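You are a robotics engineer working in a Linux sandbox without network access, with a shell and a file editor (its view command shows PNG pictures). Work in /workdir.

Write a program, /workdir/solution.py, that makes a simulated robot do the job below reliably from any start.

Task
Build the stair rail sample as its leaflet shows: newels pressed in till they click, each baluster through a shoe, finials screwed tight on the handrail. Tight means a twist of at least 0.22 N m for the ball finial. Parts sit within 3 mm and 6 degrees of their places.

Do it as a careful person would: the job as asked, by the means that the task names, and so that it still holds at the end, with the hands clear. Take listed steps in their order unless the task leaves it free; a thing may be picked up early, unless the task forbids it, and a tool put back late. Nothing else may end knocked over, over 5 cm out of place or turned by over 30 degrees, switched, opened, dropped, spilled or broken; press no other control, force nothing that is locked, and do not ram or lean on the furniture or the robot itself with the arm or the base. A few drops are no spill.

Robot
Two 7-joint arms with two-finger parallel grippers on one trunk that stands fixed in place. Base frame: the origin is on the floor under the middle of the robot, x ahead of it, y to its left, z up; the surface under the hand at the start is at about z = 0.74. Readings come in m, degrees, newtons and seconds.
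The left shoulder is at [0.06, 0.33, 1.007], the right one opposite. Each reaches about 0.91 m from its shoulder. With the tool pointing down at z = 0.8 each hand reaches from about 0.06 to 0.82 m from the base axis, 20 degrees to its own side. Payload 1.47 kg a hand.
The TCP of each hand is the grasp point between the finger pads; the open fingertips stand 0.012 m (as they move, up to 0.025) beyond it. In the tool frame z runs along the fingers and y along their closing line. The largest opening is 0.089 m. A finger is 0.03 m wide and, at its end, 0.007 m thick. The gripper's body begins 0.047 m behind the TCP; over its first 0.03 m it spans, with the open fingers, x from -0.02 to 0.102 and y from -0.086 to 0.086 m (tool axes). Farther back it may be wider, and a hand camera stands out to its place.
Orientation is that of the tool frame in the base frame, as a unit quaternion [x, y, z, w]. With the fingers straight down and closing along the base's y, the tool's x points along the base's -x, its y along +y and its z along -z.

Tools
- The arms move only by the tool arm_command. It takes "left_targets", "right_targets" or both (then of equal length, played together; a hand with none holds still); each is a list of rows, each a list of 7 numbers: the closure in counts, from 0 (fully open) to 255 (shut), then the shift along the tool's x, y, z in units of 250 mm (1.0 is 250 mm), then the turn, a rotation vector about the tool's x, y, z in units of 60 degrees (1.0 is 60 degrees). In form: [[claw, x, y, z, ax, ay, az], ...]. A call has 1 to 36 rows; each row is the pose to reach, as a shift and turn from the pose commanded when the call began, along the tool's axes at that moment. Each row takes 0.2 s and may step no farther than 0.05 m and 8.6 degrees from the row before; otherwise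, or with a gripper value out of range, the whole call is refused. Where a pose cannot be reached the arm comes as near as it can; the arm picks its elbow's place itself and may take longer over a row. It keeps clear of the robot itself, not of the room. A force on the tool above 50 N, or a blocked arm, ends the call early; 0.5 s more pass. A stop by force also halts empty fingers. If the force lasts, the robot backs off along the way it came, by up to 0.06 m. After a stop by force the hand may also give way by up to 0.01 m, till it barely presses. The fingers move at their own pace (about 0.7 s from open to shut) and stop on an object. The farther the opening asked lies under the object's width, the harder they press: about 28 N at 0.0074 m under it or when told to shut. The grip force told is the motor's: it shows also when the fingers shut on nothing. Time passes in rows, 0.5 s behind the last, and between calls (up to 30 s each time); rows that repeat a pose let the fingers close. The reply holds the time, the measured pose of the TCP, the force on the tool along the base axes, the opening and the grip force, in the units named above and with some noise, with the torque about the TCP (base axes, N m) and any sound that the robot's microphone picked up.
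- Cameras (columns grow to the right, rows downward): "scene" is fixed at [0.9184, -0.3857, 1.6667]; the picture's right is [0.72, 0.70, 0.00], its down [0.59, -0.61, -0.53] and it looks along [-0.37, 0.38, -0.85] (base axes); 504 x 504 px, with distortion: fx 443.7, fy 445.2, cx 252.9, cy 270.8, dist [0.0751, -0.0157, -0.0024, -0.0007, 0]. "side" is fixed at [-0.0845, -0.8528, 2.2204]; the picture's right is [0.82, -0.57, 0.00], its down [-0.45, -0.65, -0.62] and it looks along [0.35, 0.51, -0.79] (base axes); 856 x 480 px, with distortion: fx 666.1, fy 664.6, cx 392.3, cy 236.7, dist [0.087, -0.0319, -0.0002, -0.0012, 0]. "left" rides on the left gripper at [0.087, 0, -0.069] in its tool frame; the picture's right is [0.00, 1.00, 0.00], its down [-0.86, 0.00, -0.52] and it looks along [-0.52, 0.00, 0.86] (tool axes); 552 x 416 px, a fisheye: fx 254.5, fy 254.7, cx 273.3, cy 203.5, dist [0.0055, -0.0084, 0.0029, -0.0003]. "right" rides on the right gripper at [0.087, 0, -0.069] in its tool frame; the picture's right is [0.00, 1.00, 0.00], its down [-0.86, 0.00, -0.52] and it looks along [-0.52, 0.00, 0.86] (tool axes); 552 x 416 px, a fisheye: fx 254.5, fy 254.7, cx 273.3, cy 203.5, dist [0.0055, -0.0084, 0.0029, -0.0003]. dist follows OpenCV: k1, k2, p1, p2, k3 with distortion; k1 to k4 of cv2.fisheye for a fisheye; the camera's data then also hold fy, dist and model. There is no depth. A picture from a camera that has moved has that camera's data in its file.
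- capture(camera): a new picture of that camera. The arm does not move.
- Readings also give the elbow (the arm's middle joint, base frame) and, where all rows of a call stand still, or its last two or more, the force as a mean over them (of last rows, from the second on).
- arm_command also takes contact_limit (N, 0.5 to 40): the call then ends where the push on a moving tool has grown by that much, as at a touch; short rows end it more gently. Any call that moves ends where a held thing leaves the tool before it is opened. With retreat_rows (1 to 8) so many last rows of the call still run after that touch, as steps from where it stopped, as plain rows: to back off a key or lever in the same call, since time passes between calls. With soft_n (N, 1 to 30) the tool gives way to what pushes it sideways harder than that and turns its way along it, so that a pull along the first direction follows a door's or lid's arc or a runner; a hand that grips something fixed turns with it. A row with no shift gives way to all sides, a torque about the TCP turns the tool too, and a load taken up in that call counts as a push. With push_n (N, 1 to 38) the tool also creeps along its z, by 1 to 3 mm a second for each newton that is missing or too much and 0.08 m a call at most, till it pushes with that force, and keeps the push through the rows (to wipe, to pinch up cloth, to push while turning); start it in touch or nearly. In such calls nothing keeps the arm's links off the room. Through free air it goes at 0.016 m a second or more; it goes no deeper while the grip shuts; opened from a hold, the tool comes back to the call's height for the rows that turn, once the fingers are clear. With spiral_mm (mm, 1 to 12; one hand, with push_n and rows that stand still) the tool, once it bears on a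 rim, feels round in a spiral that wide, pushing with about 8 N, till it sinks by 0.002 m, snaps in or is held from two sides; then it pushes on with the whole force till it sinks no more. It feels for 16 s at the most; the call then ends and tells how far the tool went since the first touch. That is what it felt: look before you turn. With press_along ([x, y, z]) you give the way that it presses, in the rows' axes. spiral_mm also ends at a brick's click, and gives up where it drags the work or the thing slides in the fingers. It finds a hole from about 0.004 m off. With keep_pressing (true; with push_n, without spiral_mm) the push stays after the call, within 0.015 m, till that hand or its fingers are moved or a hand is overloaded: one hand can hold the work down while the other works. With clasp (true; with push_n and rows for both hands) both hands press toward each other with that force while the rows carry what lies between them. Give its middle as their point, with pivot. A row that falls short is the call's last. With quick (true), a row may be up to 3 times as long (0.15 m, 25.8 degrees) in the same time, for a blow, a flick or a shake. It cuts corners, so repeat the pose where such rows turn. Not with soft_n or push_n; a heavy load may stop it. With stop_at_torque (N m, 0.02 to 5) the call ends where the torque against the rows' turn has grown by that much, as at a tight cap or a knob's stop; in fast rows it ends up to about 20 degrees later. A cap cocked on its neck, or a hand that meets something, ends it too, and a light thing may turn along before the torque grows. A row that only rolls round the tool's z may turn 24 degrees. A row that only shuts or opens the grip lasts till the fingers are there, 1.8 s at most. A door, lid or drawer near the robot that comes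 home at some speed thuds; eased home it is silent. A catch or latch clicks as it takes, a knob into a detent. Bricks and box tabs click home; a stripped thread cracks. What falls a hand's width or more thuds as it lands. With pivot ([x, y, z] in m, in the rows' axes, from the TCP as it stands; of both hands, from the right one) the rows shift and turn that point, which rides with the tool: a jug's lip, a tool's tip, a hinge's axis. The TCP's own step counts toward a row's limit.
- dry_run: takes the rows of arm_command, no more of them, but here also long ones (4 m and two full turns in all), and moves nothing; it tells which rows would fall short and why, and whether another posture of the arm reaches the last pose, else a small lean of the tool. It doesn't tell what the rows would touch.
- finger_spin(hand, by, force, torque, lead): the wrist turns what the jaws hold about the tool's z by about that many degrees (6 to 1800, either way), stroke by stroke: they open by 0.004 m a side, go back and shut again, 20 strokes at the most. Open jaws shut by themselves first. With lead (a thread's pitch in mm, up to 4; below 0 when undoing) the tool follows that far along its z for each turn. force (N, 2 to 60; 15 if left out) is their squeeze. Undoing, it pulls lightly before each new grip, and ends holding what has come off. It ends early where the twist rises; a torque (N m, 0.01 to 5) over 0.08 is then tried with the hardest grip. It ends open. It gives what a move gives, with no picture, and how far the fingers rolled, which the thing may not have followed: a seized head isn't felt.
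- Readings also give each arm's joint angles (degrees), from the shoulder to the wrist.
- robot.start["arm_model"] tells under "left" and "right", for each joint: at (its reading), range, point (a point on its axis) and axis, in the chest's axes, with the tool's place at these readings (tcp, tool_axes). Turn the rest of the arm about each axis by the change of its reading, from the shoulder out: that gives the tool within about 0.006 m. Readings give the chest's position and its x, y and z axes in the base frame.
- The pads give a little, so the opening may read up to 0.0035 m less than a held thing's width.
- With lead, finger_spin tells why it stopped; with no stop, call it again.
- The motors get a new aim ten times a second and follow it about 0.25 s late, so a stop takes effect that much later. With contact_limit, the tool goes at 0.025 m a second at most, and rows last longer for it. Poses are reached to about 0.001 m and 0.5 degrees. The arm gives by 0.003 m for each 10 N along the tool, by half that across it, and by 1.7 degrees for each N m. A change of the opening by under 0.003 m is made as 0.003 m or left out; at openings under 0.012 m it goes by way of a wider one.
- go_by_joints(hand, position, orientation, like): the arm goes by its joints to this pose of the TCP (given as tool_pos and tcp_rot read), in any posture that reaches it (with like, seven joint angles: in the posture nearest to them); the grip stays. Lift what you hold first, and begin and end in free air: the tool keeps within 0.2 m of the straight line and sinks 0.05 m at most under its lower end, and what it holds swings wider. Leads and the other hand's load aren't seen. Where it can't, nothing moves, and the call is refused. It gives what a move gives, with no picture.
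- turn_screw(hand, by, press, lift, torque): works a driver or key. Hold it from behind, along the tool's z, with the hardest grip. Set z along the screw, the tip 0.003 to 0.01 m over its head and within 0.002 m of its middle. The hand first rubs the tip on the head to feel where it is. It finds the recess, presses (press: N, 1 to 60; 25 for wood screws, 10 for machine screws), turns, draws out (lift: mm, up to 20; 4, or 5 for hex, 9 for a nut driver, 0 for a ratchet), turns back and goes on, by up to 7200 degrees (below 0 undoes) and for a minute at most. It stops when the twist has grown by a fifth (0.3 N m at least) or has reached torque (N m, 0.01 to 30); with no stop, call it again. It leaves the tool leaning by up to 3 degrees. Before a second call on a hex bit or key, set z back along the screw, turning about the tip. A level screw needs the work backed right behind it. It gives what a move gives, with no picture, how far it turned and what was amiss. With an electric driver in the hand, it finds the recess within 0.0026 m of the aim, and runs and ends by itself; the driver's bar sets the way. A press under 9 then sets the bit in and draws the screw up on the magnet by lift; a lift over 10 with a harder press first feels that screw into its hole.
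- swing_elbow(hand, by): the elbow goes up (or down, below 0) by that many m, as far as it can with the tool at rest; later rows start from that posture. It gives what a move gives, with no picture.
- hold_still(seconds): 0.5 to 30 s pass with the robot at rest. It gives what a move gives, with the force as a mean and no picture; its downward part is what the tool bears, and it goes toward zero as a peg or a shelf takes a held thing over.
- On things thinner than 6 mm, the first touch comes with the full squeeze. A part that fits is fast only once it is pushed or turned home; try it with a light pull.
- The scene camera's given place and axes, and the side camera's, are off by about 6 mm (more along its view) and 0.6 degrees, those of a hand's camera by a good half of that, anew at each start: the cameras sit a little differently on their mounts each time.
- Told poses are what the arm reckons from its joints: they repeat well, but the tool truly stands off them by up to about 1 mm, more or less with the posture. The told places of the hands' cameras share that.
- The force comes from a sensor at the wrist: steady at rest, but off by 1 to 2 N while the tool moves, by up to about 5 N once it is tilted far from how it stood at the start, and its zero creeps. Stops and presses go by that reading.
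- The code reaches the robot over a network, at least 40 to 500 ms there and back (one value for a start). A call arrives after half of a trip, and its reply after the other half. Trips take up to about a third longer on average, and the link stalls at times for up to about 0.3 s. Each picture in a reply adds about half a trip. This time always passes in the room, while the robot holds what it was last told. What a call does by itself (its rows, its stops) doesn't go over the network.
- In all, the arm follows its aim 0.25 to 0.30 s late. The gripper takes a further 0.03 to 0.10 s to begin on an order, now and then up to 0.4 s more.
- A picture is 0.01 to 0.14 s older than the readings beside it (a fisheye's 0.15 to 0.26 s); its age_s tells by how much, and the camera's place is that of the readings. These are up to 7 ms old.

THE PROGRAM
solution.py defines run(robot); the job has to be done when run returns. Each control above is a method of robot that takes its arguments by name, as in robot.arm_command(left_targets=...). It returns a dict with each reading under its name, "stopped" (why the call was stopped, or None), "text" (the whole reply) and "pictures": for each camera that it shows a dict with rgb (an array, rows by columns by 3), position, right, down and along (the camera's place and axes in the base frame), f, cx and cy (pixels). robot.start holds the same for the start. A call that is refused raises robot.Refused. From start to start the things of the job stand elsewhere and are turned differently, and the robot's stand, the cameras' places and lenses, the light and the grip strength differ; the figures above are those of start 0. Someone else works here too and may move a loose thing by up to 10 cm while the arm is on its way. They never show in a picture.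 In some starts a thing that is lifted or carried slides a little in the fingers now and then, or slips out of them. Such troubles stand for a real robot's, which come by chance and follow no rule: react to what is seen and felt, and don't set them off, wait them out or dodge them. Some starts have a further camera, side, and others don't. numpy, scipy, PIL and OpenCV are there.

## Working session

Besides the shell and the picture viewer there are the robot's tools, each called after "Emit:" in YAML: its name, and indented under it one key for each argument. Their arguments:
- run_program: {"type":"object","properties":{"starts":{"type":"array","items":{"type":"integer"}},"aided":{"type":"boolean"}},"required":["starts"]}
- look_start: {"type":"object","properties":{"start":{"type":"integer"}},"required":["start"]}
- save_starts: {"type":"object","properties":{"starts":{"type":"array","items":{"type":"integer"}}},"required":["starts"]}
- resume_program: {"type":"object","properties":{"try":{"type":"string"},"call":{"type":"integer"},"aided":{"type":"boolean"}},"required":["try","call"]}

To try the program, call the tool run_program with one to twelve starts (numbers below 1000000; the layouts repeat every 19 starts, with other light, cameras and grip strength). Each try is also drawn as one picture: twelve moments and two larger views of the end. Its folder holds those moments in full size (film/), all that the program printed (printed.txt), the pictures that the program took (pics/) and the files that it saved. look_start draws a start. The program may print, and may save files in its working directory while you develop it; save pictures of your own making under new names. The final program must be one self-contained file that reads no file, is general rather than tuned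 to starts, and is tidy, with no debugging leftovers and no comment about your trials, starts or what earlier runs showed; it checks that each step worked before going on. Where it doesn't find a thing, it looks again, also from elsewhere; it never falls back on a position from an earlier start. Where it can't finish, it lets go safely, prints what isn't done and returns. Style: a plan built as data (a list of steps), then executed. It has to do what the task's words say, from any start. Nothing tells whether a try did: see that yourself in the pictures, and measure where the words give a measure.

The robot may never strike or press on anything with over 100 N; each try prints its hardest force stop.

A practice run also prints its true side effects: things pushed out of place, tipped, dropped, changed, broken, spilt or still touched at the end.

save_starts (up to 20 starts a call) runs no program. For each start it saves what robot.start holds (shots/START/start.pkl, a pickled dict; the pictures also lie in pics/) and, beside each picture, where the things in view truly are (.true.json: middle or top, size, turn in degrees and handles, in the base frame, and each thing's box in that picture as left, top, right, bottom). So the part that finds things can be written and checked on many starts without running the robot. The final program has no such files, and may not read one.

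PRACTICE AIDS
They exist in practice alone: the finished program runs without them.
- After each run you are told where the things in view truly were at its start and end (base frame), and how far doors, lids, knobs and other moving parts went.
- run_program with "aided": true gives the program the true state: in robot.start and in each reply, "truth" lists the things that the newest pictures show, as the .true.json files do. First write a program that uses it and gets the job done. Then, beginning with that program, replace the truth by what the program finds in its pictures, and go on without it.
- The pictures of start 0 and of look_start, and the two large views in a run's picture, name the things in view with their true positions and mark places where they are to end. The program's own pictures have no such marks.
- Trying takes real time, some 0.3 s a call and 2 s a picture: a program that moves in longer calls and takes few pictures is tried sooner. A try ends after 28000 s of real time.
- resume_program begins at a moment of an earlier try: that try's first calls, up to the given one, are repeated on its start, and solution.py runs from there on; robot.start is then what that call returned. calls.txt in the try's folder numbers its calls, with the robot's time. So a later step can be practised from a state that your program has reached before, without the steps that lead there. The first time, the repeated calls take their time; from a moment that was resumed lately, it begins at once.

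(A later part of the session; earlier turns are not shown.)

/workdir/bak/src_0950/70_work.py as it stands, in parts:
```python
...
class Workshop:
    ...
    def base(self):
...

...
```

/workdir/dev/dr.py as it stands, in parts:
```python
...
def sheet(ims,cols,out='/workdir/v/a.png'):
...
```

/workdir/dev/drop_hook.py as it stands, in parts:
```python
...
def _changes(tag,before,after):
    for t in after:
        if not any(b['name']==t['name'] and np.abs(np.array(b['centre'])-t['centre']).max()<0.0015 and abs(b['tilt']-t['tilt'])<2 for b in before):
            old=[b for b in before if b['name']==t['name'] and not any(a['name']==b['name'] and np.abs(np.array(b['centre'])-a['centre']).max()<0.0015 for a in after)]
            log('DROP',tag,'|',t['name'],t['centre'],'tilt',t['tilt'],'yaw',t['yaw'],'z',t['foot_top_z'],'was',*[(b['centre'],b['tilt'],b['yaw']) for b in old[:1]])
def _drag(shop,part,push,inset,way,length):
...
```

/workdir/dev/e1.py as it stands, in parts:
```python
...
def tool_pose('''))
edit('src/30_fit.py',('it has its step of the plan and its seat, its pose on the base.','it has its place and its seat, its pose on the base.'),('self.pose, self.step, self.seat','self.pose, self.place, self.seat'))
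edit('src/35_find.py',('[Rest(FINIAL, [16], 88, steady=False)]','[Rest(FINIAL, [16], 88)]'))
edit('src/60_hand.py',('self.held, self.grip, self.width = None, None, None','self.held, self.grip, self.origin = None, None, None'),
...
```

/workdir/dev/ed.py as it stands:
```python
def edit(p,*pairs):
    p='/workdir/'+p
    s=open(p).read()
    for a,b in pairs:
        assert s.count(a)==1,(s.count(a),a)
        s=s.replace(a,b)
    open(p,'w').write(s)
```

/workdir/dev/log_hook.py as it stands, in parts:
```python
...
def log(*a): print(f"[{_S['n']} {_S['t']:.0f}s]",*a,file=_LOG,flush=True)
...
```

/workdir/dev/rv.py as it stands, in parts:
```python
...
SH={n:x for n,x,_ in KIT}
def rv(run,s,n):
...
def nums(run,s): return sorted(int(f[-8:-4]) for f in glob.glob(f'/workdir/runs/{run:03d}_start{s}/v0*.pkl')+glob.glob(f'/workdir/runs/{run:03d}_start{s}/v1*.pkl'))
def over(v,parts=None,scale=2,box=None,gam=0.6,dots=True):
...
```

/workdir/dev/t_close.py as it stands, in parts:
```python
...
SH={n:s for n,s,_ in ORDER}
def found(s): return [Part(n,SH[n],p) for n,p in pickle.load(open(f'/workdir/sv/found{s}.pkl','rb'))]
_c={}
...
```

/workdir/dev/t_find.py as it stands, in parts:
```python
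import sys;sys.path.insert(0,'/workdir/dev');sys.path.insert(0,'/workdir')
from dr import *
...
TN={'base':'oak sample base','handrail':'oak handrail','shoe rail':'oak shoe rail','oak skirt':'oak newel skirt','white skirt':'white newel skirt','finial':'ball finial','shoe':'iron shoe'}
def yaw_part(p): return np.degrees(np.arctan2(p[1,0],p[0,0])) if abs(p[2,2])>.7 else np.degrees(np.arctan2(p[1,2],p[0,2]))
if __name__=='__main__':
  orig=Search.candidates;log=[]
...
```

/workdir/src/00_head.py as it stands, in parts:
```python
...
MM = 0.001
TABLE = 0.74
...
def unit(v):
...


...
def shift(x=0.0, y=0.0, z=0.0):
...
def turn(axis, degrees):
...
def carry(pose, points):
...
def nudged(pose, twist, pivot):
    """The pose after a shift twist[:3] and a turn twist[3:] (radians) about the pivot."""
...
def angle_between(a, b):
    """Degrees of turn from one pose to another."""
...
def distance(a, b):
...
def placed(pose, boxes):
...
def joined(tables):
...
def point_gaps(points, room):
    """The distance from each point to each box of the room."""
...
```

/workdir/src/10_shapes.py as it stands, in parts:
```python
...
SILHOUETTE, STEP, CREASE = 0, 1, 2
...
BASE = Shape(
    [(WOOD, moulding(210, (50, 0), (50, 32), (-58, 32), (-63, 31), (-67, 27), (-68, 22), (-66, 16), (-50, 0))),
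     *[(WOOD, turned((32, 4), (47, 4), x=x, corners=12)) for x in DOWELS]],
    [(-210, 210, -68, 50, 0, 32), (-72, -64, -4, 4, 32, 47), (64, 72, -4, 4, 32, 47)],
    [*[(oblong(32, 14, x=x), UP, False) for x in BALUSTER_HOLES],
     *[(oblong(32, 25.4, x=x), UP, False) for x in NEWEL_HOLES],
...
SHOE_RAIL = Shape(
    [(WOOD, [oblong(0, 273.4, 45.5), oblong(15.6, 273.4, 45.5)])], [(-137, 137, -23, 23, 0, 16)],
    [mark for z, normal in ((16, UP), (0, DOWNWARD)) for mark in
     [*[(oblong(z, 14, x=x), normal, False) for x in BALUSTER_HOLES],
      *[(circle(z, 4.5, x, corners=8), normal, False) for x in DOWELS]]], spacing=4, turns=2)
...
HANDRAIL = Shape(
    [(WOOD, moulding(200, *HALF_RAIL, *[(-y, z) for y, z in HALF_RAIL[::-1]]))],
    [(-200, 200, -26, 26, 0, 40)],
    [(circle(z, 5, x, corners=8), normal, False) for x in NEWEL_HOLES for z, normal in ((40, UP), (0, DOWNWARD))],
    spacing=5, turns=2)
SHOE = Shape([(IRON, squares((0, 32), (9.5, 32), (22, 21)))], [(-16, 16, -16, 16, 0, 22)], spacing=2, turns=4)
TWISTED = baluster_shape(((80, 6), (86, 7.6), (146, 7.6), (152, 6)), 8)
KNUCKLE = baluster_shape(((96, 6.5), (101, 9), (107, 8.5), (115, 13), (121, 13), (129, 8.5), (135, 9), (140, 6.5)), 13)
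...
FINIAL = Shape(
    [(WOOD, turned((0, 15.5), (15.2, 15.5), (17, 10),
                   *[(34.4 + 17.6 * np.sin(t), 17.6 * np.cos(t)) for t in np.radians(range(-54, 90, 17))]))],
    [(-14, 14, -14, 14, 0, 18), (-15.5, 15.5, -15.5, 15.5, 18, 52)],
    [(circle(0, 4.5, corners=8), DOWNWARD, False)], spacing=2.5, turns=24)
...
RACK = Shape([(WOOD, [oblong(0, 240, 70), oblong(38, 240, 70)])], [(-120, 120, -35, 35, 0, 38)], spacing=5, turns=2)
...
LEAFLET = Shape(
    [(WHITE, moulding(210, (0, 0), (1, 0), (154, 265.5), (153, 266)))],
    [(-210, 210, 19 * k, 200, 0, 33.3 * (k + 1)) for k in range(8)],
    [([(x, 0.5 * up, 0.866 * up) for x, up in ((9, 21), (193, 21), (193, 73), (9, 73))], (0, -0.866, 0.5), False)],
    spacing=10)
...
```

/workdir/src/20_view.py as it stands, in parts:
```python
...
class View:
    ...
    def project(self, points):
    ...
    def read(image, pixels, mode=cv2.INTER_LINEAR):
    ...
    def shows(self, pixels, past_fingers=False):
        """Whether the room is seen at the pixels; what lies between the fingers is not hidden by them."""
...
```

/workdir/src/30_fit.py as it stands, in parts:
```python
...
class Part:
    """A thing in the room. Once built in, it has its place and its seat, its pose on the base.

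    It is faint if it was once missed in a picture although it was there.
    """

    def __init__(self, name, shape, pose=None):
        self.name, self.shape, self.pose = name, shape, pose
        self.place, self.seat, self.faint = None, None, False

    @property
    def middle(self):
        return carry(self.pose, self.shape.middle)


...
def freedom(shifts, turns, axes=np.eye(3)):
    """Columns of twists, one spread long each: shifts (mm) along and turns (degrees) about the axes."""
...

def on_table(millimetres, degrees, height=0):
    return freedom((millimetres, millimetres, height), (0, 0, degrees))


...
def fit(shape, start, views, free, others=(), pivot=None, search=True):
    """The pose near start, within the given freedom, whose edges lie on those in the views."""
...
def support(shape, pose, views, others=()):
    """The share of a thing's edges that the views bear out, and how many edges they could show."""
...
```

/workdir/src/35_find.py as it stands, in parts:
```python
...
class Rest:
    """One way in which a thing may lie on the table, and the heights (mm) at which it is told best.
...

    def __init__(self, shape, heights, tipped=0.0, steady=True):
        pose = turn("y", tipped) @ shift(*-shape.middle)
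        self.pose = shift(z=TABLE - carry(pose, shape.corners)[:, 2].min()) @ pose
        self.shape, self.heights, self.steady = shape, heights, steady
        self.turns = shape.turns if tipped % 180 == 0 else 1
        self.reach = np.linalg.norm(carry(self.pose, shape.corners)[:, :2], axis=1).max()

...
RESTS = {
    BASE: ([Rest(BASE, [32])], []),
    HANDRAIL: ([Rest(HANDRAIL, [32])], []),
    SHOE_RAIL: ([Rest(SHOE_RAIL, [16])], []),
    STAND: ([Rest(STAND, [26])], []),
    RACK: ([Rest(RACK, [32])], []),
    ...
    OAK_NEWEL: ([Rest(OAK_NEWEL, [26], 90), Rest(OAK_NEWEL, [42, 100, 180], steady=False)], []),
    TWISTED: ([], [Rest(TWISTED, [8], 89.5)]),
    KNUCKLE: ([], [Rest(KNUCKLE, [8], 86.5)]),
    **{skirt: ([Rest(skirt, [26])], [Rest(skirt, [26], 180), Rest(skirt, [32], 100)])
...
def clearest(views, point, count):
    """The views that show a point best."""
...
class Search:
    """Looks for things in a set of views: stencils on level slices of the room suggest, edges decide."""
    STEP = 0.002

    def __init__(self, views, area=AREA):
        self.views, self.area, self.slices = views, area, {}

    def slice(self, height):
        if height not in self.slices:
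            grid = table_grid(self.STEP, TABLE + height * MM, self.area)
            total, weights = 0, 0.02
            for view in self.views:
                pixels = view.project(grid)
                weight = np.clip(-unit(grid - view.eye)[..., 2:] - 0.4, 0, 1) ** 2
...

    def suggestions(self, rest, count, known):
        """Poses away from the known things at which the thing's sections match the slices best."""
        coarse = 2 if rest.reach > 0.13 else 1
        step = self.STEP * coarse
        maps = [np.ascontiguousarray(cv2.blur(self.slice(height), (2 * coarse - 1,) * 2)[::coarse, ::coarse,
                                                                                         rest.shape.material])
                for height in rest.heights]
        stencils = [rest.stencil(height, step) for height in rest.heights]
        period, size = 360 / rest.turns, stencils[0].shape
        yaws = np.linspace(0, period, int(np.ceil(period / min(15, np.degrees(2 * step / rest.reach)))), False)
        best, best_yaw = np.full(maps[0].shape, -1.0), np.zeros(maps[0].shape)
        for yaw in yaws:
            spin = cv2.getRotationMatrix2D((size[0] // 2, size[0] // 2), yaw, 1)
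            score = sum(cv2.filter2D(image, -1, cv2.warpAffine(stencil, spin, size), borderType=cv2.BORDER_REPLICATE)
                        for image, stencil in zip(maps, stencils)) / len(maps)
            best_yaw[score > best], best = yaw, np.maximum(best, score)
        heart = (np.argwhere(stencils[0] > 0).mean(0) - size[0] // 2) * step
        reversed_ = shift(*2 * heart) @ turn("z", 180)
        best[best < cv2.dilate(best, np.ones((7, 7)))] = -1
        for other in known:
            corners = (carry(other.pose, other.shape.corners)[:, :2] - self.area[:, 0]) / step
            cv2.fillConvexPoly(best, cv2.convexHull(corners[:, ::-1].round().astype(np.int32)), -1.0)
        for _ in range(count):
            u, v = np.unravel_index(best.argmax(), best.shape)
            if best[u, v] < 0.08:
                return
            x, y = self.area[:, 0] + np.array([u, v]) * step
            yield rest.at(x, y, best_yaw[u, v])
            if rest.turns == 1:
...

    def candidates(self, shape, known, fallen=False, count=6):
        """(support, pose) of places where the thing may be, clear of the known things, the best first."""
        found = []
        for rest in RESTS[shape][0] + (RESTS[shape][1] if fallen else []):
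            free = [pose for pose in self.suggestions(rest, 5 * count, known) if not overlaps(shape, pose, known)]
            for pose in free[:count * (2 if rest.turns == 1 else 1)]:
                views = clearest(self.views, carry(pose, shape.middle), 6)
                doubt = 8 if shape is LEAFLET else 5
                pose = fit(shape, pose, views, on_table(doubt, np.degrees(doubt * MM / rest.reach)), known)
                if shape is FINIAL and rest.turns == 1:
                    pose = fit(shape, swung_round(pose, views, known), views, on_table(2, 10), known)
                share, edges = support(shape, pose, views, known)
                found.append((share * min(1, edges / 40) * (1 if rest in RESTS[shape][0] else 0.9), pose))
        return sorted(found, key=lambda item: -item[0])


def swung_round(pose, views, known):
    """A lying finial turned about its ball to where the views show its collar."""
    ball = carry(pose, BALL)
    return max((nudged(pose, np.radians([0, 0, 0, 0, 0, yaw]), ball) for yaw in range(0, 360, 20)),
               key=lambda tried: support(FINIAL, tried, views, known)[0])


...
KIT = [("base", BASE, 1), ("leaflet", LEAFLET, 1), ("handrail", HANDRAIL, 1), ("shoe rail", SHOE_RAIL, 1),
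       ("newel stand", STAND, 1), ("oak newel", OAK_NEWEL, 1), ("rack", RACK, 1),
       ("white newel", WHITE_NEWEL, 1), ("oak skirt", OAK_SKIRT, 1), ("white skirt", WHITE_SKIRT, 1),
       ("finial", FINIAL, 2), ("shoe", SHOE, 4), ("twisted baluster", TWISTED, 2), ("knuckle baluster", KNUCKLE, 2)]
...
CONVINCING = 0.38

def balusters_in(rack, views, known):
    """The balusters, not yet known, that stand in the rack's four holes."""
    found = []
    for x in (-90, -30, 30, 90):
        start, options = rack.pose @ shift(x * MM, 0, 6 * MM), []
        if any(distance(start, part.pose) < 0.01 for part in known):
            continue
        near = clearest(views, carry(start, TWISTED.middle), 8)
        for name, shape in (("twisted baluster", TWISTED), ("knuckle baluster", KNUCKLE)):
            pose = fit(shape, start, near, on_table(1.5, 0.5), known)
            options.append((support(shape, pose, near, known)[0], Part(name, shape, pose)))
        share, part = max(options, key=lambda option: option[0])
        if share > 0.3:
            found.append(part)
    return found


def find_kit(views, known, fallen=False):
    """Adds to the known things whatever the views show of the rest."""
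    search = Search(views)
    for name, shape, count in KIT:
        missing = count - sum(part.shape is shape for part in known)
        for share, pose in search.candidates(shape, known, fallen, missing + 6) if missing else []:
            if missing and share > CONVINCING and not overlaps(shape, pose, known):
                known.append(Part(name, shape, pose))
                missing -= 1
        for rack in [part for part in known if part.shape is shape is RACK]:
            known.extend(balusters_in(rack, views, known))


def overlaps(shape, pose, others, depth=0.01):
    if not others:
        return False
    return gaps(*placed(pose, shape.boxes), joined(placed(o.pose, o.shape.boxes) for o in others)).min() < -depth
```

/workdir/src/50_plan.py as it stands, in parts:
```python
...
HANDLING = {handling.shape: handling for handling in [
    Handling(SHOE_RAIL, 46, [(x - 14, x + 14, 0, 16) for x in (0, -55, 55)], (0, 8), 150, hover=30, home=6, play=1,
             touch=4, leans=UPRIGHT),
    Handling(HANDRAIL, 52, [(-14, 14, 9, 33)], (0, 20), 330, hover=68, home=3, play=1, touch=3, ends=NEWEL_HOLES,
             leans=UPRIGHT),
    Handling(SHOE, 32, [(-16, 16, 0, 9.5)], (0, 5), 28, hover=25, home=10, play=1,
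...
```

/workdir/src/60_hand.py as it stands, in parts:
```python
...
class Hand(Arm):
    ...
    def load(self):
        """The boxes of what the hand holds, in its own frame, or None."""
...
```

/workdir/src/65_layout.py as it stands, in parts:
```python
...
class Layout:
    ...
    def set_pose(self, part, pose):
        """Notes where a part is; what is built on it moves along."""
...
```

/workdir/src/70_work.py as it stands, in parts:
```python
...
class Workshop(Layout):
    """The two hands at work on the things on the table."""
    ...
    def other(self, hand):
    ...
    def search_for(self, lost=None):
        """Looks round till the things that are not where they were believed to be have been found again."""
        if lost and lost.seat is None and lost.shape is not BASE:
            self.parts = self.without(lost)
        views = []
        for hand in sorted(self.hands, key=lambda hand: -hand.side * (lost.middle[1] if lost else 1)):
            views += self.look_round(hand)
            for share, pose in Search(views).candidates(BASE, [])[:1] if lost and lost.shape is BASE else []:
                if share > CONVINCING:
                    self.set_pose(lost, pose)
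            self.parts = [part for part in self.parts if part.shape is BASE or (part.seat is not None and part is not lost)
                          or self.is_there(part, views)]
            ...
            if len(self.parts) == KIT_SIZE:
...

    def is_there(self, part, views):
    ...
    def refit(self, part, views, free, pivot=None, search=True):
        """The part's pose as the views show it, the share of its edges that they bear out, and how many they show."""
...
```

```bash
cd /workdir; export OMP_NUM_THREADS=1 OPENBLAS_NUM_THREADS=1; python3 - <<'E'
import sys;sys.path.insert(0,'dev')
from ed import edit
edit('src/30_fit.py',
('''    It is faint if it was once missed in a picture although it was there.
    """

    def __init__(self, name, shape, pose=None):
        self.name, self.shape, self.pose = name, shape, pose
''','''    It is leaning if it does not lie level, and faint if it was once missed in a picture although it was there.
    """

    def __init__(self, name, shape, pose=None, leaning=False):
        self.name, self.shape, self.pose, self.leaning = name, shape, pose, leaning
'''),
('''def on_table(millimetres, degrees, height=0):
    return freedom((millimetres, millimetres, height), (0, 0, degrees))
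''','''def on_table(millimetres, degrees, height=0, leaning=False):
    """The freedom of a thing that lies level, or of one that leans on something."""
    return freedom((millimetres, millimetres, 0.6 * millimetres if leaning else height),
                   (degrees * leaning, degrees * leaning, degrees))
'''))
s=open('src/35_find.py').read()
s=s[:s.index('    def candidates(')]+'''    def bedded(self, shape, pose, known):
        """The pose in which a thing comes to rest, tilting as it must, when it is lowered onto the known things."""
        points, middle = carry(pose, shape.points[::len(shape.points) // 400 + 1]), carry(pose, shape.middle)
        room = joined(placed(part.pose, part.shape.boxes) for part in known)
        tops = room[0][:, 2, 3] + np.sum(np.abs(room[0][:, 2, :3]) * room[1], 1)
        under = np.any([point_gaps(points * (1, 1, 0) + (0, 0, TABLE + z), room) == 0 for z in (0.008, 0.024, 0.04)], 0)
        ground = np.where(under & (tops < TABLE + 0.075), tops, TABLE).max(1)
        lifts = (ground - points[:, 2] - self.SLOPES @ (points - middle)[:, :2].T).max(1)
        best = np.argmin(lifts + 0.006 * np.linalg.norm(self.SLOPES, axis=1))
        return nudged(pose, np.r_[0, 0, lifts[best], np.arctan(self.SLOPES[best, ::-1]) * (1, -1), 0], middle)

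    def guesses(self, rest, count, known, fallen):
        """Rough poses of a thing at rest, and whether it leans: on the table and, if fallen, on other things."""
        for lift in (0, 18, 36) if fallen else (0,):
            poses = self.suggestions(rest, 5 * count, known, lift)
            beds = ((pose, self.bedded(rest.shape, pose, known) if lift else pose) for pose in poses)
            free = ((bed, angle_between(pose, bed) > 1) for pose, bed in beds
                    if (distance(pose, bed) > 0.003 or not lift) and not overlaps(rest.shape, bed, known))
            yield from itertools.islice(free, count * (2 if rest.turns == 1 else 1))

    def in_rack(self, name, shape, known, fallen):
        """(support, part) of a baluster standing, or else leaning, in each hole of the rack that is not taken."""
        holes = [part.pose @ shift(x * MM, 0, 6 * MM) for part in known if part.shape is RACK for x in (-90, -30, 30, 90)]
        for hole, leaning in itertools.product(holes, {False, fallen}):
            if all(distance(hole, part.pose) > 0.01 for part in known):
                views = clearest(self.views, carry(hole, shape.middle), 8)
                free = freedom((1.5, 1.5, 0), (2.5 * leaning, 2.5 * leaning, 0.5))
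                pose = fit(shape, hole, views, free, known, hole[:3, 3])
                yield support(shape, pose, views, known)[0] * (1.1 if leaning else 1.25), Part(name, shape, pose, leaning)

    def candidates(self, name, shape, known, fallen=False, count=6):
        """(support, part) for places where the thing may be, clear of the known things, the best first."""
        found = list(self.in_rack(name, shape, known, fallen)) if shape in (TWISTED, KNUCKLE) else []
        for rest in RESTS[shape][0] + (RESTS[shape][1] if fallen else []):
            for pose, leaning in self.guesses(rest, count, known, fallen and shape in HANDLING):
                views = clearest(self.views, carry(pose, shape.middle), 6)
                doubt = 8 if shape is LEAFLET else 5
                pose = fit(shape, pose, views, on_table(doubt, np.degrees(doubt * MM / rest.reach), 0, leaning), known)
                if shape is FINIAL and rest.turns == 1:
                    pose = fit(shape, swung_round(pose, views, known), views, on_table(2, 10), known)
                share, edges = support(shape, pose, views, known)
                likely = (1 if rest in RESTS[shape][0] else 0.9) * (0.9 if leaning else 1)
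                if not overlaps(shape, pose, known):
                    found.append((share * min(1, edges / 40) * likely, Part(name, shape, pose, leaning)))
        return sorted(found, key=lambda item: -item[0])


'''+s[s.index('def swung_round'):s.index('def balusters_in')]+'''def find_kit(views, known, fallen=False):
    """Adds to the known things whatever the views show of the rest. Look-alikes compete for the same spots."""
    search = Search(views)
    for _, alike in itertools.groupby(KIT, key=lambda entry: entry[0].split()[-1]):
        missing, options, found = {}, [], []
        for name, shape, count in alike:
            missing[shape] = count - sum(part.shape is shape for part in known)
            options += search.candidates(name, shape, known, fallen, missing[shape] + 6) if missing[shape] else []
        for share, part in sorted(options, key=lambda option: -option[0]):
            if missing[part.shape] and share > CONVINCING and not overlaps(part.shape, part.pose, found):
                found.append(part)
                missing[part.shape] -= 1
        known += found


'''+s[s.index('def overlaps'):]
open('src/35_find.py','w').write(s)
edit('src/35_find.py',
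('''tipped=0.0, steady=True):
        pose = turn("y", tipped)''','''tipped=0.0, steady=True, about="y"):
        pose = turn(about, tipped)'''),
('''    HANDRAIL: ([Rest(HANDRAIL, [32])], []),
    SHOE_RAIL: ([Rest(SHOE_RAIL, [16])], []),''','''    HANDRAIL: ([Rest(HANDRAIL, [32])], [Rest(HANDRAIL, [44], 90, steady=False, about="x")]),
    SHOE_RAIL: ([Rest(SHOE_RAIL, [16])], [Rest(SHOE_RAIL, [44], 90, steady=False, about="x")]),'''),
('''    TWISTED: ([], [Rest(TWISTED, [8], 89.5)]),
    KNUCKLE: ([], [Rest(KNUCKLE, [8], 86.5)]),''','''    TWISTED: ([], [Rest(TWISTED, [8], 89.5), Rest(TWISTED, [62, 116, 170], steady=False)]),
    KNUCKLE: ([], [Rest(KNUCKLE, [8], 86.5), Rest(KNUCKLE, [62, 116, 170], steady=False)]),'''),
('''    STEP = 0.002

''','''    STEP = 0.002
    SLOPES = np.array(list(itertools.product(np.linspace(-0.6, 0.6, 61), repeat=2)))

'''),
('''    def suggestions(self, rest, count, known):
        """Poses away from the known things at which the thing's sections match the slices best."""''',
'''    def suggestions(self, rest, count, known, lift):
        """Poses on the table at which the thing's sections, lifted by so many millimetres, match the slices best.

        They keep away from the known things; with a lift, only from those of the same stuff.
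        """'''),
('''        maps = [np.ascontiguousarray(cv2.blur(self.slice(height), (2 * coarse - 1,) * 2)[::coarse, ::coarse,
                                                                                         rest.shape.material])
                for height in rest.heights]
''','''        maps = [cv2.blur(self.slice(height + lift)[..., rest.shape.material], (2 * coarse - 1,) * 2)[::coarse, ::coarse]
                for height in rest.heights]
'''),
('''        for other in known:
            corners''','''        for other in (other for other in known if not lift or other.shape.material == rest.shape.material):
            corners'''))
edit('src/70_work.py',
('''            for share, pose in Search(views).candidates(BASE, [])[:1] if lost and lost.shape is BASE else []:
                if share > CONVINCING:
                    self.set_pose(lost, pose)''','''            for share, base in Search(views).candidates("base", BASE, [])[:1] if lost and lost.shape is BASE else []:
                if share > CONVINCING:
                    self.set_pose(lost, base.pose)'''))
E
cat > dev/t_drop.py <<'E'
# finds the dropped things in the surveys of run 014 and compares with the truth
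import sys;sys.path.insert(0,'/workdir/dev')
from rv import *
from t_find import TN
import re
def case(s,k,run=14):
    L=open(f'/workdir/runs/{run:03d}_start{s}/log.txt').read().splitlines();num=lambda l:int(l[1:].split()[0])
    a=[num(l) for l in L if 'SURVEY' in l][k];T=[l for l in L if 'TRUTH' in l][k];b=num(T);T=eval(T[T.index('TRUTH')+6:])
    SH['dropped']=SHOE;vs=[rv(run,s,n) for n in nums(run,s) if a<n<=b]
    return vs,T
def refind(s,k):
    vs,T=case(s,k)
    if len(vs)<8: return None
    shop=Workshop.__new__(Workshop);shop.parts=[Part(n,SH[n],p) for n,p in pickle.load(open(f'/workdir/sv/found{s}.pkl','rb'))]
    shop.parts=[p for p in shop.parts if p.shape is BASE or shop.is_there(p,vs)];n0=len(shop.parts)
    shares={};orig=Search.candidates
    def cand(self,*a,**k):
        c=orig(self,*a,**k);shares.update({p:sh for sh,p in c});return c
    Search.candidates=cand;t=time.time();find_kit(vs,shop.parts,True);Search.candidates=orig
    out=[];used=set()
    for t_ in T:
        if t_['centre'][2]<0.7: continue
        P=[p for p in shop.parts if TN.get(p.name,p.name)==t_['name']]
        p=min(P,key=lambda p:np.linalg.norm(p.middle-t_['centre'])) if P else None
        e=np.linalg.norm(p.middle-t_['centre'])*1000 if p else 999;tilt=np.degrees(np.arccos(np.clip(p.pose[2,2],-1,1))) if p else -1
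        tag=f"{t_['name'].replace('oak ','o').replace('white ','w').replace('baluster','b')[:12]} t{t_['tilt']} z{round(t_['foot_top_z'][0]*1000-740)}"
        if e<40: used.add(p)
        if e>40: out.append(f'MISS[{tag}]')
        elif e>3.5 or abs(tilt-t_['tilt'])>3.5: out.append(f"OFF[{tag}: {e:.0f}mm t{tilt:.0f} {'new %.2f'%shares[p] if p in shares else 'old'}]")
        elif p in shares and (t_['tilt'] not in (0,88,90) or t_['foot_top_z'][0]>0.745 or p.leaning or 'balus' in p.name or t_['tilt']==90 and 'rail' in p.name): out.append(f"ok[{tag} {'L' if p.leaning else ''}{shares[p]:.2f}]")
    out+=[f"extra[{p.name} {shares[p]:.2f}]" for p in shop.parts if p in shares and p not in used]
    print(s,k,len(vs),'views kept',n0,'->',len(shop.parts),*out,f'{time.time()-t:.0f}s',flush=True)
    pickle.dump([(p.name,p.pose,p.leaning) for p in shop.parts],open(f'/workdir/sv/drop{s}_{k}.pkl','wb'))
if __name__=='__main__':
    for a in sys.argv[1:]:
        for k in map(int,a.split(':')[1:] or (0,1)): refind(int(a.split(':')[0]),k)
E
(python3 dev/t_drop.py 0 2 4 5 7 > /tmp/d1.txt 2>&1 &) ; timeout 570 python3 dev/t_drop.py 8 9 11 12 16 17 2>&1; cat /tmp/d1.txt
```

```text
8 0 14 views kept 15 -> 19 extra[handrail 0.60] extra[white skirt 0.67] extra[finial 0.72] extra[twisted baluster 0.49] 53s
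8 1 16 views kept 11 -> 18 extra[handrail 0.60] extra[white newel 0.55] extra[white skirt 0.69] extra[finial 0.73] extra[finial 0.70] extra[shoe 0.81] extra[twisted baluster 0.51] 77s
9 0 14 views kept 13 -> 18 ok[knuckle b t105 z-10 L0.52] MISS[onewel skirt t22 z0] 74s
9 1 16 views kept 11 -> 19 OFF[twisted b t4 z6: 6mm t0 old] ok[knuckle b t87 z29 0.49] ok[knuckle b t105 z-10 L0.49] OFF[iron shoe t0 z0: 8mm t0 old] OFF[onewel t90 z0: 13mm t90 old] 73s
11 0 14 views kept 16 -> 20 OFF[iron shoe t180 z0: 7mm t0 old] ok[knuckle b t0 z38 0.50] OFF[ohandrail t0 z0: 12mm t0 old] ok[ball finial t89 z-5 0.68] 49s
11 1 14 views kept 13 -> 20 OFF[iron shoe t180 z0: 7mm t0 old] OFF[knuckle b t4 z5: 6mm t0 old] ok[knuckle b t0 z38 0.54] OFF[ohandrail t0 z0: 12mm t0 old] ok[ball finial t89 z-5 0.68] extra[finial 0.65] 76s
12 0 14 views kept 15 -> 20 OFF[iron shoe t29 z0: 6mm t180 new 0.59] ok[twisted b t90 z0 0.63] ok[ohandrail t90 z0 0.56] extra[finial 0.67] 51s
12 1 16 views kept 12 -> 20 OFF[iron shoe t29 z0: 6mm t180 new 0.60] ok[knuckle b t0 z38 0.50] ok[twisted b t90 z0 0.64] ok[ohandrail t90 z0 0.56] extra[finial 0.68] 83s
0 0 14 views kept 18 -> 20 OFF[iron shoe t0 z0: 7mm t0 old] ok[twisted b t0 z0 0.57] OFF[wnewel skirt t0 z0: 24mm t0 old] OFF[onewel t90 z0: 7mm t90 old] 26s
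0 1 16 views kept 14 -> 20 ok[twisted b t92 z31 L0.46] OFF[iron shoe t0 z0: 7mm t0 old] ok[twisted b t0 z0 0.53] OFF[wnewel skirt t0 z0: 24mm t0 old] OFF[wnewel t90 z0: 6mm t90 old] OFF[onewel t90 z0: 7mm t90 old] 48s
2 0 14 views kept 16 -> 20 OFF[oshoe rail t0 z0: 6mm t0 old] ok[twisted b t109 z-5 L0.55] OFF[onewel skirt t0 z0: 5mm t0 old] OFF[ohandrail t0 z0: 12mm t0 old] extra[finial 0.58] 50s
2 1 16 views kept 11 -> 19 OFF[iron shoe t0 z0: 9mm t0 old] ok[iron shoe t117 z-5 0.79] ok[twisted b t109 z-5 L0.55] OFF[onewel skirt t0 z0: 5mm t0 old] OFF[ohandrail t0 z0: 12mm t0 old] OFF[onewel t87 z-1: 4mm t90 new 0.43] OFF[ball finial t147 z-10: 32mm t88 new 0.49] 76s
4 0 14 views kept 18 -> 18 19s
4 1 16 views kept 14 -> 18 ok[oshoe rail t90 z0 0.52] ok[knuckle b t0 z38 0.40] OFF[iron shoe t117 z-5: 6mm t0 old] 55s
5 0 14 views kept 15 -> 20 ok[knuckle b t104 z-10 L0.49] ok[twisted b t90 z-2 0.58] OFF[wnewel t90 z0: 11mm t90 old] ok[ball finial t89 z-5 0.63] 45s
5 1 16 views kept 9 -> 20 ok[knuckle b t104 z-10 L0.51] ok[knuckle b t0 z0 0.46] ok[twisted b t90 z-2 0.62] ok[wnewel skirt t28 z0 L0.56] ok[ball finial t89 z-5 0.64] extra[finial 0.64] 96s
7 0 14 views kept 16 -> 20 ok[iron shoe t117 z-5 0.80] OFF[ohandrail t0 z0: 8mm t0 old] ok[ball finial t89 z-5 0.61] 50s
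7 1 16 views kept 12 -> 20 extra[oak newel 0.51] extra[white newel 0.49] extra[white skirt 0.64] extra[oak skirt 0.56] extra[finial 0.65] extra[shoe 0.90] extra[shoe 0.52] extra[knuckle baluster 0.43] 87s
```

```bash
cd /workdir; export OMP_NUM_THREADS=1 OPENBLAS_NUM_THREADS=1; (python3 dev/t_drop.py 16 17 > /tmp/d1.txt 2>&1 &); cat > /tmp/a.py <<'E'
import sys;sys.path.insert(0,'/workdir/dev')
from t_drop import *
ims=[]
for s in (8,12,17,24):
    if s==24: vs=[rv(13,24,n) for n in nums(13,24) if 476<n<=528];parts=[p for p in vs[-1].parts if p.name!='handrail']
    else: vs,T=case(s,0);parts=[Part(n,SH[n],p) for n,p in pickle.load(open(f'/workdir/sv/found{s}.pkl','rb')) if n!='handrail']
    for sub in (vs,[v for v in vs if v.d['hand']=='left'],[v for v in vs if v.d['hand']=='right']):
        c=Search(sub).candidates('handrail',HANDRAIL,parts,True,7)
        print(s,len(sub),*[f"{sh:.2f}:{p.pose[:3,2].round(1)}{'L'*p.leaning}" for sh,p in c[:5]],flush=True)
        if sub is vs: best=c[0][1]
    for x in (-.2,.2):
        e=carry(best.pose,(x,0,.02));v=max(vs,key=lambda v:v.shows(v.project(e)[None,None])[0,0]*(0.3+unit(v.eye-e)@best.pose[:3,0]*np.sign(x))/np.linalg.norm(v.eye-e));u=v.project(e);u=np.clip(u,45,[507,371]);v.parts=parts
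        ims.append(over(v,[best],5,(u[0]-45,u[1]-45,u[0]+45,u[1]+45),0.8)[:440,:440])
sheet(ims,4)
E
python3 /tmp/a.py; cat /tmp/d1.txt
```

```text
8 14 0.60:[-1.  -0.1  0. ] 0.57:[1.  0.1 0. ] 0.36:[0. 0. 1.] 0.13:[0.2 0.  1. ]L 0.07:[ 0. -1. -0.]L
8 7 0.67:[-1.  -0.1  0. ] 0.62:[1.  0.1 0. ] 0.43:[0. 0. 1.] 0.30:[1.  0.1 0. ]L 0.12:[0.2 0.  1. ]L
8 7 0.62:[-1.  -0.1  0. ] 0.61:[1.  0.1 0. ] 0.33:[0. 0. 1.] 0.20:[-1.  -0.1 -0.1]L 0.14:[-0.9 -0.3  0.1]L
12 14 0.56:[1. 0. 0.] 0.52:[-1. -0.  0.] 0.27:[-0.5 -0.   0.9]L 0.26:[0. 0. 1.] 0.25:[-0.5 -0.   0.8]L
12 7 0.64:[1. 0. 0.] 0.58:[-1. -0.  0.] 0.32:[0. 0. 1.] 0.30:[-0.4 -0.   0.9]L 0.29:[-0.4 -0.   0.9]L
12 7 0.62:[1. 0. 0.] 0.61:[-1. -0.  0.] 0.38:[-0.4 -0.   0.9]L 0.37:[0. 0. 1.] 0.20:[1.  0.1 0. ]L
17 14 0.54:[-1.   0.1  0. ] 0.52:[ 1.  -0.1  0. ] 0.39:[0. 0. 1.] 0.31:[0. 0. 1.] 0.25:[0. 0. 1.]
17 7 0.50:[-1.   0.1  0. ] 0.47:[ 1.  -0.1  0. ] 0.34:[0. 0. 1.] 0.31:[0. 0. 1.] 0.25:[0. 0. 1.]
17 7 0.54:[-1.   0.1  0. ] 0.52:[ 1.  -0.1  0. ] 0.40:[0. 0. 1.] 0.36:[0.2 0.2 1. ]L 0.28:[-1.   0.1  0. ]
24 16 0.53:[1. 0. 0.] 0.52:[-1. -0.  0.] 0.42:[0. 0. 1.] 0.41:[-0.6 -0.   0.8]L 0.17:[-1.  -0.   0.1]L
24 8 0.38:[-0.5 -0.   0.9]L 0.36:[-0.5 -0.   0.9]L 0.33:[0.9 0.  0.5]L 0.21:[-0.  0.  1.]L 0.20:[1. 0. 0.]L
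24 8 0.63:[1. 0. 0.] 0.61:[-1. -0.  0.] 0.40:[-0.6 -0.   0.8]L 0.35:[0. 0. 1.] 0.29:[-0.5 -0.   0.8]L
16 0 14 views kept 14 -> 20 ok[twisted b t109 z-5 L0.54] ok[iron shoe t117 z-5 0.76] ok[knuckle b t0 z38 0.50] OFF[iron shoe t0 z0: 4mm t0 old] OFF[wnewel skirt t0 z0: 21mm t0 old] extra[finial 0.62] 71s
```

View /workdir/v/a.png

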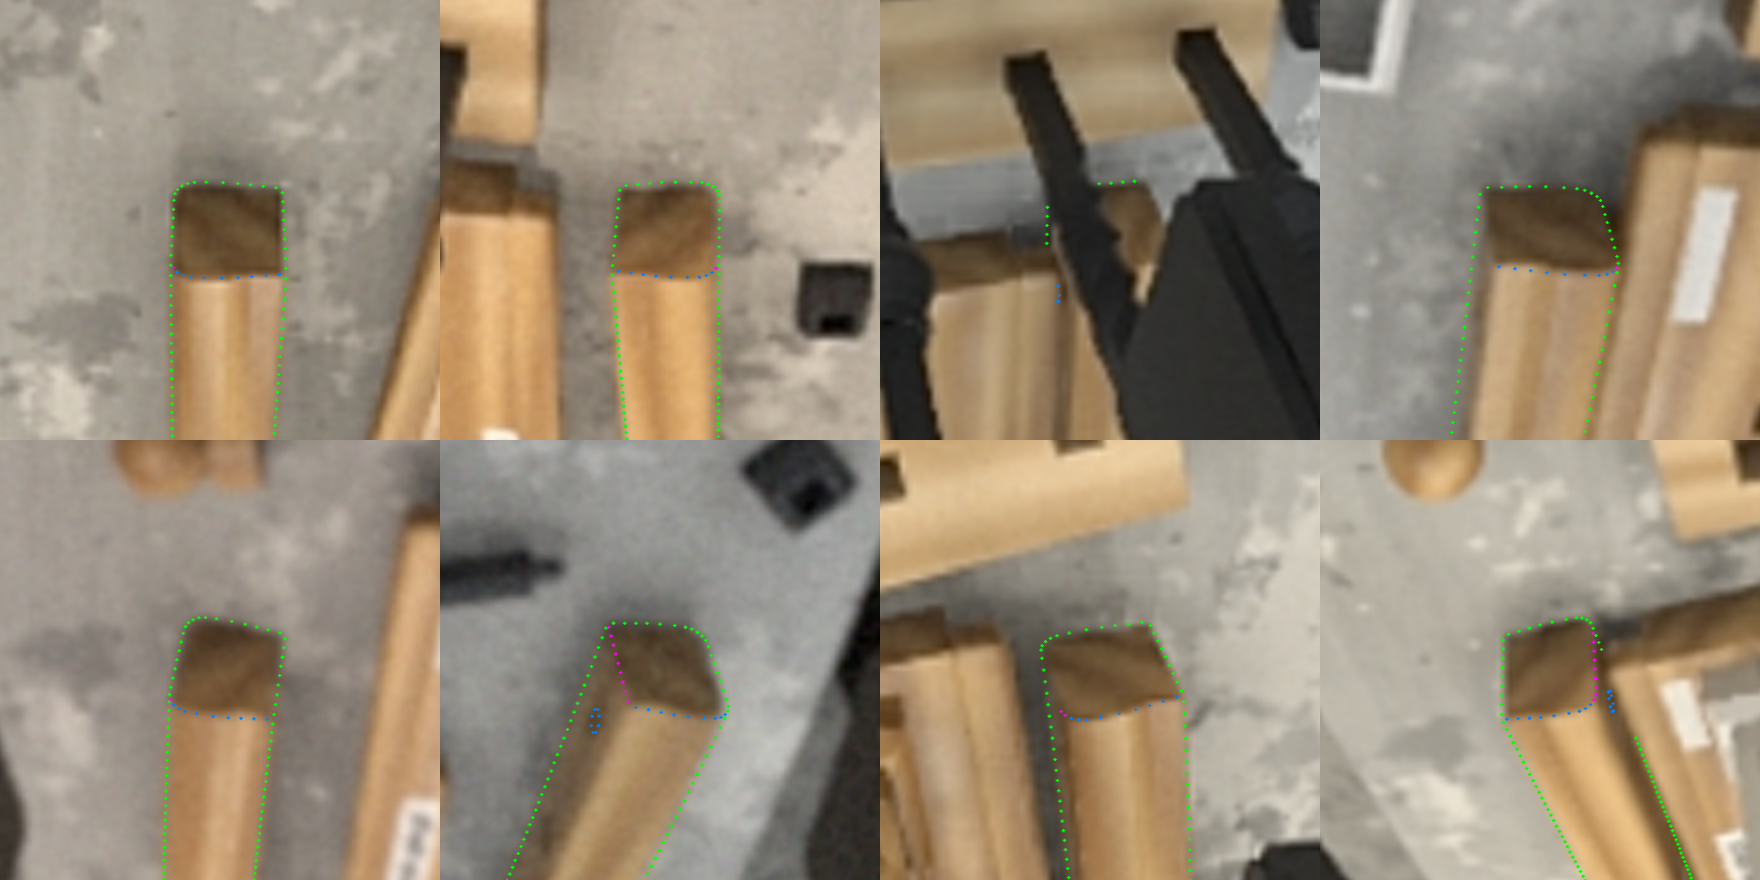

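```bash
cd /workdir; export OMP_NUM_THREADS=1 OPENBLAS_NUM_THREADS=1; cat > /tmp/a.py <<'E'
import sys;sys.path.insert(0,'/workdir/dev')
from t_drop import *
import collections
same=collections.defaultdict(list);moved=[]
shop=Workshop.__new__(Workshop)
for s in (0,2,4,5,7,9,11,12,16,17):
  for k in (0,1):
    vs,T=case(s,k)
    if len(T)<10: continue
    shop.parts=[Part(n,SH[n],p) for n,p in pickle.load(open(f'/workdir/sv/found{s}.pkl','rb'))]
    for p in shop.parts:
        C=[t for t in T if t['name']==TN.get(p.name,p.name)]
        _,sh,ed=shop.refit(p,clearest(vs,p.middle,6),on_table(1.5,1),search=False)
        e=min([np.linalg.norm(p.middle-t['centre']) for t in C]+[1 if C else 0])*1000
        if p.name=='finial' and e>4: continue
        if e<3.5: same[p.name].append((round(sh,2),int(ed)))
        elif sh>0.2 or ed<60: moved.append((round(sh,2),int(ed),p.name,int(e)))
for n,v in same.items(): print(n,len(v),sorted(v)[:5],'min edges',min(e for _,e in v))
print(sorted(moved)[::-1])
E
python3 /tmp/a.py; cat /tmp/d1.txt; python3 dev/stats.py search_for 13 | tail -30 | cut -c1-200
```

```text
base 18 [(0.61, 2731), (0.62, 2630), (0.63, 2375), (0.63, 2636), (0.64, 2705)] min edges 2041
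leaflet 18 [(0.53, 943), (0.56, 872), (0.56, 1066), (0.57, 823), (0.59, 798)] min edges 683
handrail 2 [(0.73, 941), (0.75, 883)] min edges 883
shoe rail 12 [(0.12, 1119), (0.65, 1060), (0.66, 1060), (0.66, 1114), (0.67, 1019)] min edges 951
newel stand 18 [(0.3, 1052), (0.63, 1039), (0.68, 1003), (0.69, 1088), (0.71, 971)] min edges 901
rack 18 [(0.42, 772), (0.56, 837), (0.57, 905), (0.59, 769), (0.6, 814)] min edges 769
knuckle baluster 21 [(0.44, 446), (0.49, 427), (0.51, 409), (0.54, 435), (0.54, 470)] min edges 387
twisted baluster 23 [(0.52, 395), (0.54, 371), (0.57, 339), (0.57, 417), (0.57, 424)] min edges 332
white newel 8 [(0.45, 2138), (0.47, 1784), (0.52, 1856), (0.53, 2103), (0.54, 1162)] min edges 1011
oak skirt 8 [(0.46, 788), (0.5, 797), (0.53, 683), (0.53, 699), (0.53, 711)] min edges 683
shoe 50 [(0.54, 127), (0.59, 123), (0.62, 156), (0.67, 153), (0.68, 160)] min edges 99
oak newel 6 [(0.12, 1138), (0.39, 1581), (0.51, 1080), (0.51, 1484), (0.52, 1199)] min edges 1080
white skirt 6 [(0.46, 776), (0.51, 772), (0.52, 763), (0.55, 778), (0.59, 802)] min edges 763
finial 7 [(0.56, 300), (0.58, 283), (0.59, 217), (0.61, 289), (0.62, 228)] min edges 217
[(0.91, 155, 'shoe', 6), (0.9, 165, 'shoe', 6), (0.84, 150, 'shoe', 4), (0.81, 156, 'shoe', 8), (0.8, 1085, 'shoe rail', 5), (0.75, 680, 'handrail', 8), (0.73, 902, 'handrail', 11), (0.71, 1055, 'shoe rail', 4), (0.59, 123, 'shoe', 7), (0.53, 1185, 'oak newel', 7), (0.53, 1131, 'oak newel', 7), (0.52, 809, 'oak skirt', 4), (0.52, 134, 'shoe', 7), (0.51, 828, 'oak skirt', 4), (0.49, 606, 'handrail', 11), (0.45, 140, 'shoe', 6), (0.36, 686, 'handrail', 11), (0.34, 950, 'handrail', 11), (0.32, 2128, 'white newel', 5), (0.31, 373, 'knuckle baluster', 6), (0.29, 159, 'shoe', 8), (0.27, 1225, 'oak newel', 13), (0.27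, 801, 'white skirt', 21), (0.27, 738, 'white skirt', 24), (0.27, 388, 'twisted baluster', 5), (0.26, 1781, 'white newel', 10), (0.26, 827, 'handrail', 22), (0.25, 692, 'white skirt', 24), (0.23, 2168, 'white newel', 11), (0.23, 1334, 'oak newel', 13), (0.23, 831, 'handrail', 19)]
16 0 14 views kept 14 -> 20 ok[twisted b t109 z-5 L0.54] ok[iron shoe t117 z-5 0.76] ok[knuckle b t0 z38 0.50] OFF[iron shoe t0 z0: 4mm t0 old] OFF[wnewel skirt t0 z0: 21mm t0 old] extra[finial 0.62] 71s
leaflet           n19 share [0.53 0.55 0.63 0.73] edges [456. 723.] moved [1.67 4.79 5.01] deg [0.1 0.7] low ['24:502=0.53', '24:528=0.53', '19:310=0.56', '19:182=0.58']
handrail          n17 share [0.38 0.43 0.73 0.78] edges [253. 695.] moved [1.01 3.32 4.15] deg [0.1 0.8] low ['24:549=0.38', '24:573=0.41', '24:618=0.44', '24:597=0.46']
shoe rail         n5 share [0.39 0.39 0.39 0.44] edges [1040. 1074.] moved [1.78 1.98 2.  ] deg [0.1 0.2] low ['19:182=0.39', '19:310=0.39', '19:699=0.39', '19:442=0.41']
newel stand       n19 share [0.7  0.73 0.79 0.82] edges [ 202. 1032.] moved [0.09 2.07 2.95] deg [0.1 0.3] low ['37:130=0.7', '24:502=0.73', '22:148=0.73', '19:442=0.78']
oak newel         n8 share [0.44 0.47 0.5  0.51] edges [107. 839.] moved [0.17 1.64 2.01] deg [0.  0.7] low ['37:130=0.44', '19:699=0.49', '31:145=0.49', '19:182=0.5']
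rack              n19 share [0.64 0.67 0.72 0.77] edges [140. 386.] moved [0.9  2.38 2.42] deg [0.2 0.4] low ['24:597=0.64', '24:573=0.64', '24:618=0.68', '24:549=0.68']
twisted baluster  n16 share [0.51 0.6  0.72 0.8 ] edges [ 62.  151.5] moved [1.38 1.86 1.91] deg [0.55 1.7 ] low ['22:148=0.51', '31:145=0.57', '37:130=0.63', '37:130=0.64']
knuckle baluster  n16 share [0.44 0.52 0.6  0.71] edges [ 91.  136.5] moved [2.06 2.48 2.62] deg [0.2 1.3] low ['22:148=0.44', '19:182=0.52', '31:145=0.52', '31:145=0.54']
white newel       n8 share [0.26 0.26 0.56 0.63] edges [  66. 2018.] moved [0.14 1.7  1.95] deg [0.1 0.4] low ['37:130=0.26', '22:148=0.26', '19:310=0.53', '19:572=0.55']
oak skirt         n8 share [0.47 0.55 0.6  0.65] edges [104. 754.] moved [0.26 2.05 3.06] deg [0.  0.4] low ['22:148=0.47', '19:182=0.58', '19:442=0.6', '19:310=0.6']
white skirt       n8 share [0.53 0.54 0.59 0.61] edges [160.  596.5] moved [0.18 2.64 3.36] deg [0.1 0.6] low ['37:130=0.53', '22:148=0.54', '19:182=0.57', '19:699=0.59']
finial            n38 share [0.45 0.55 0.63 0.68] edges [ 25. 245.] moved [1.44 3.07 3.33] deg [0.  0.2] low ['24:597=0.45', '24:618=0.48', '24:573=0.52', '24:549=0.52']
shoe              n24 share [0.85 0.86 0.89 0.91] edges [25. 54.] moved [1.48 2.19 2.51] deg [0.1 0.2] low ['19:572=0.85', '19:442=0.85', '19:310=0.86', '19:182=0.87']
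```

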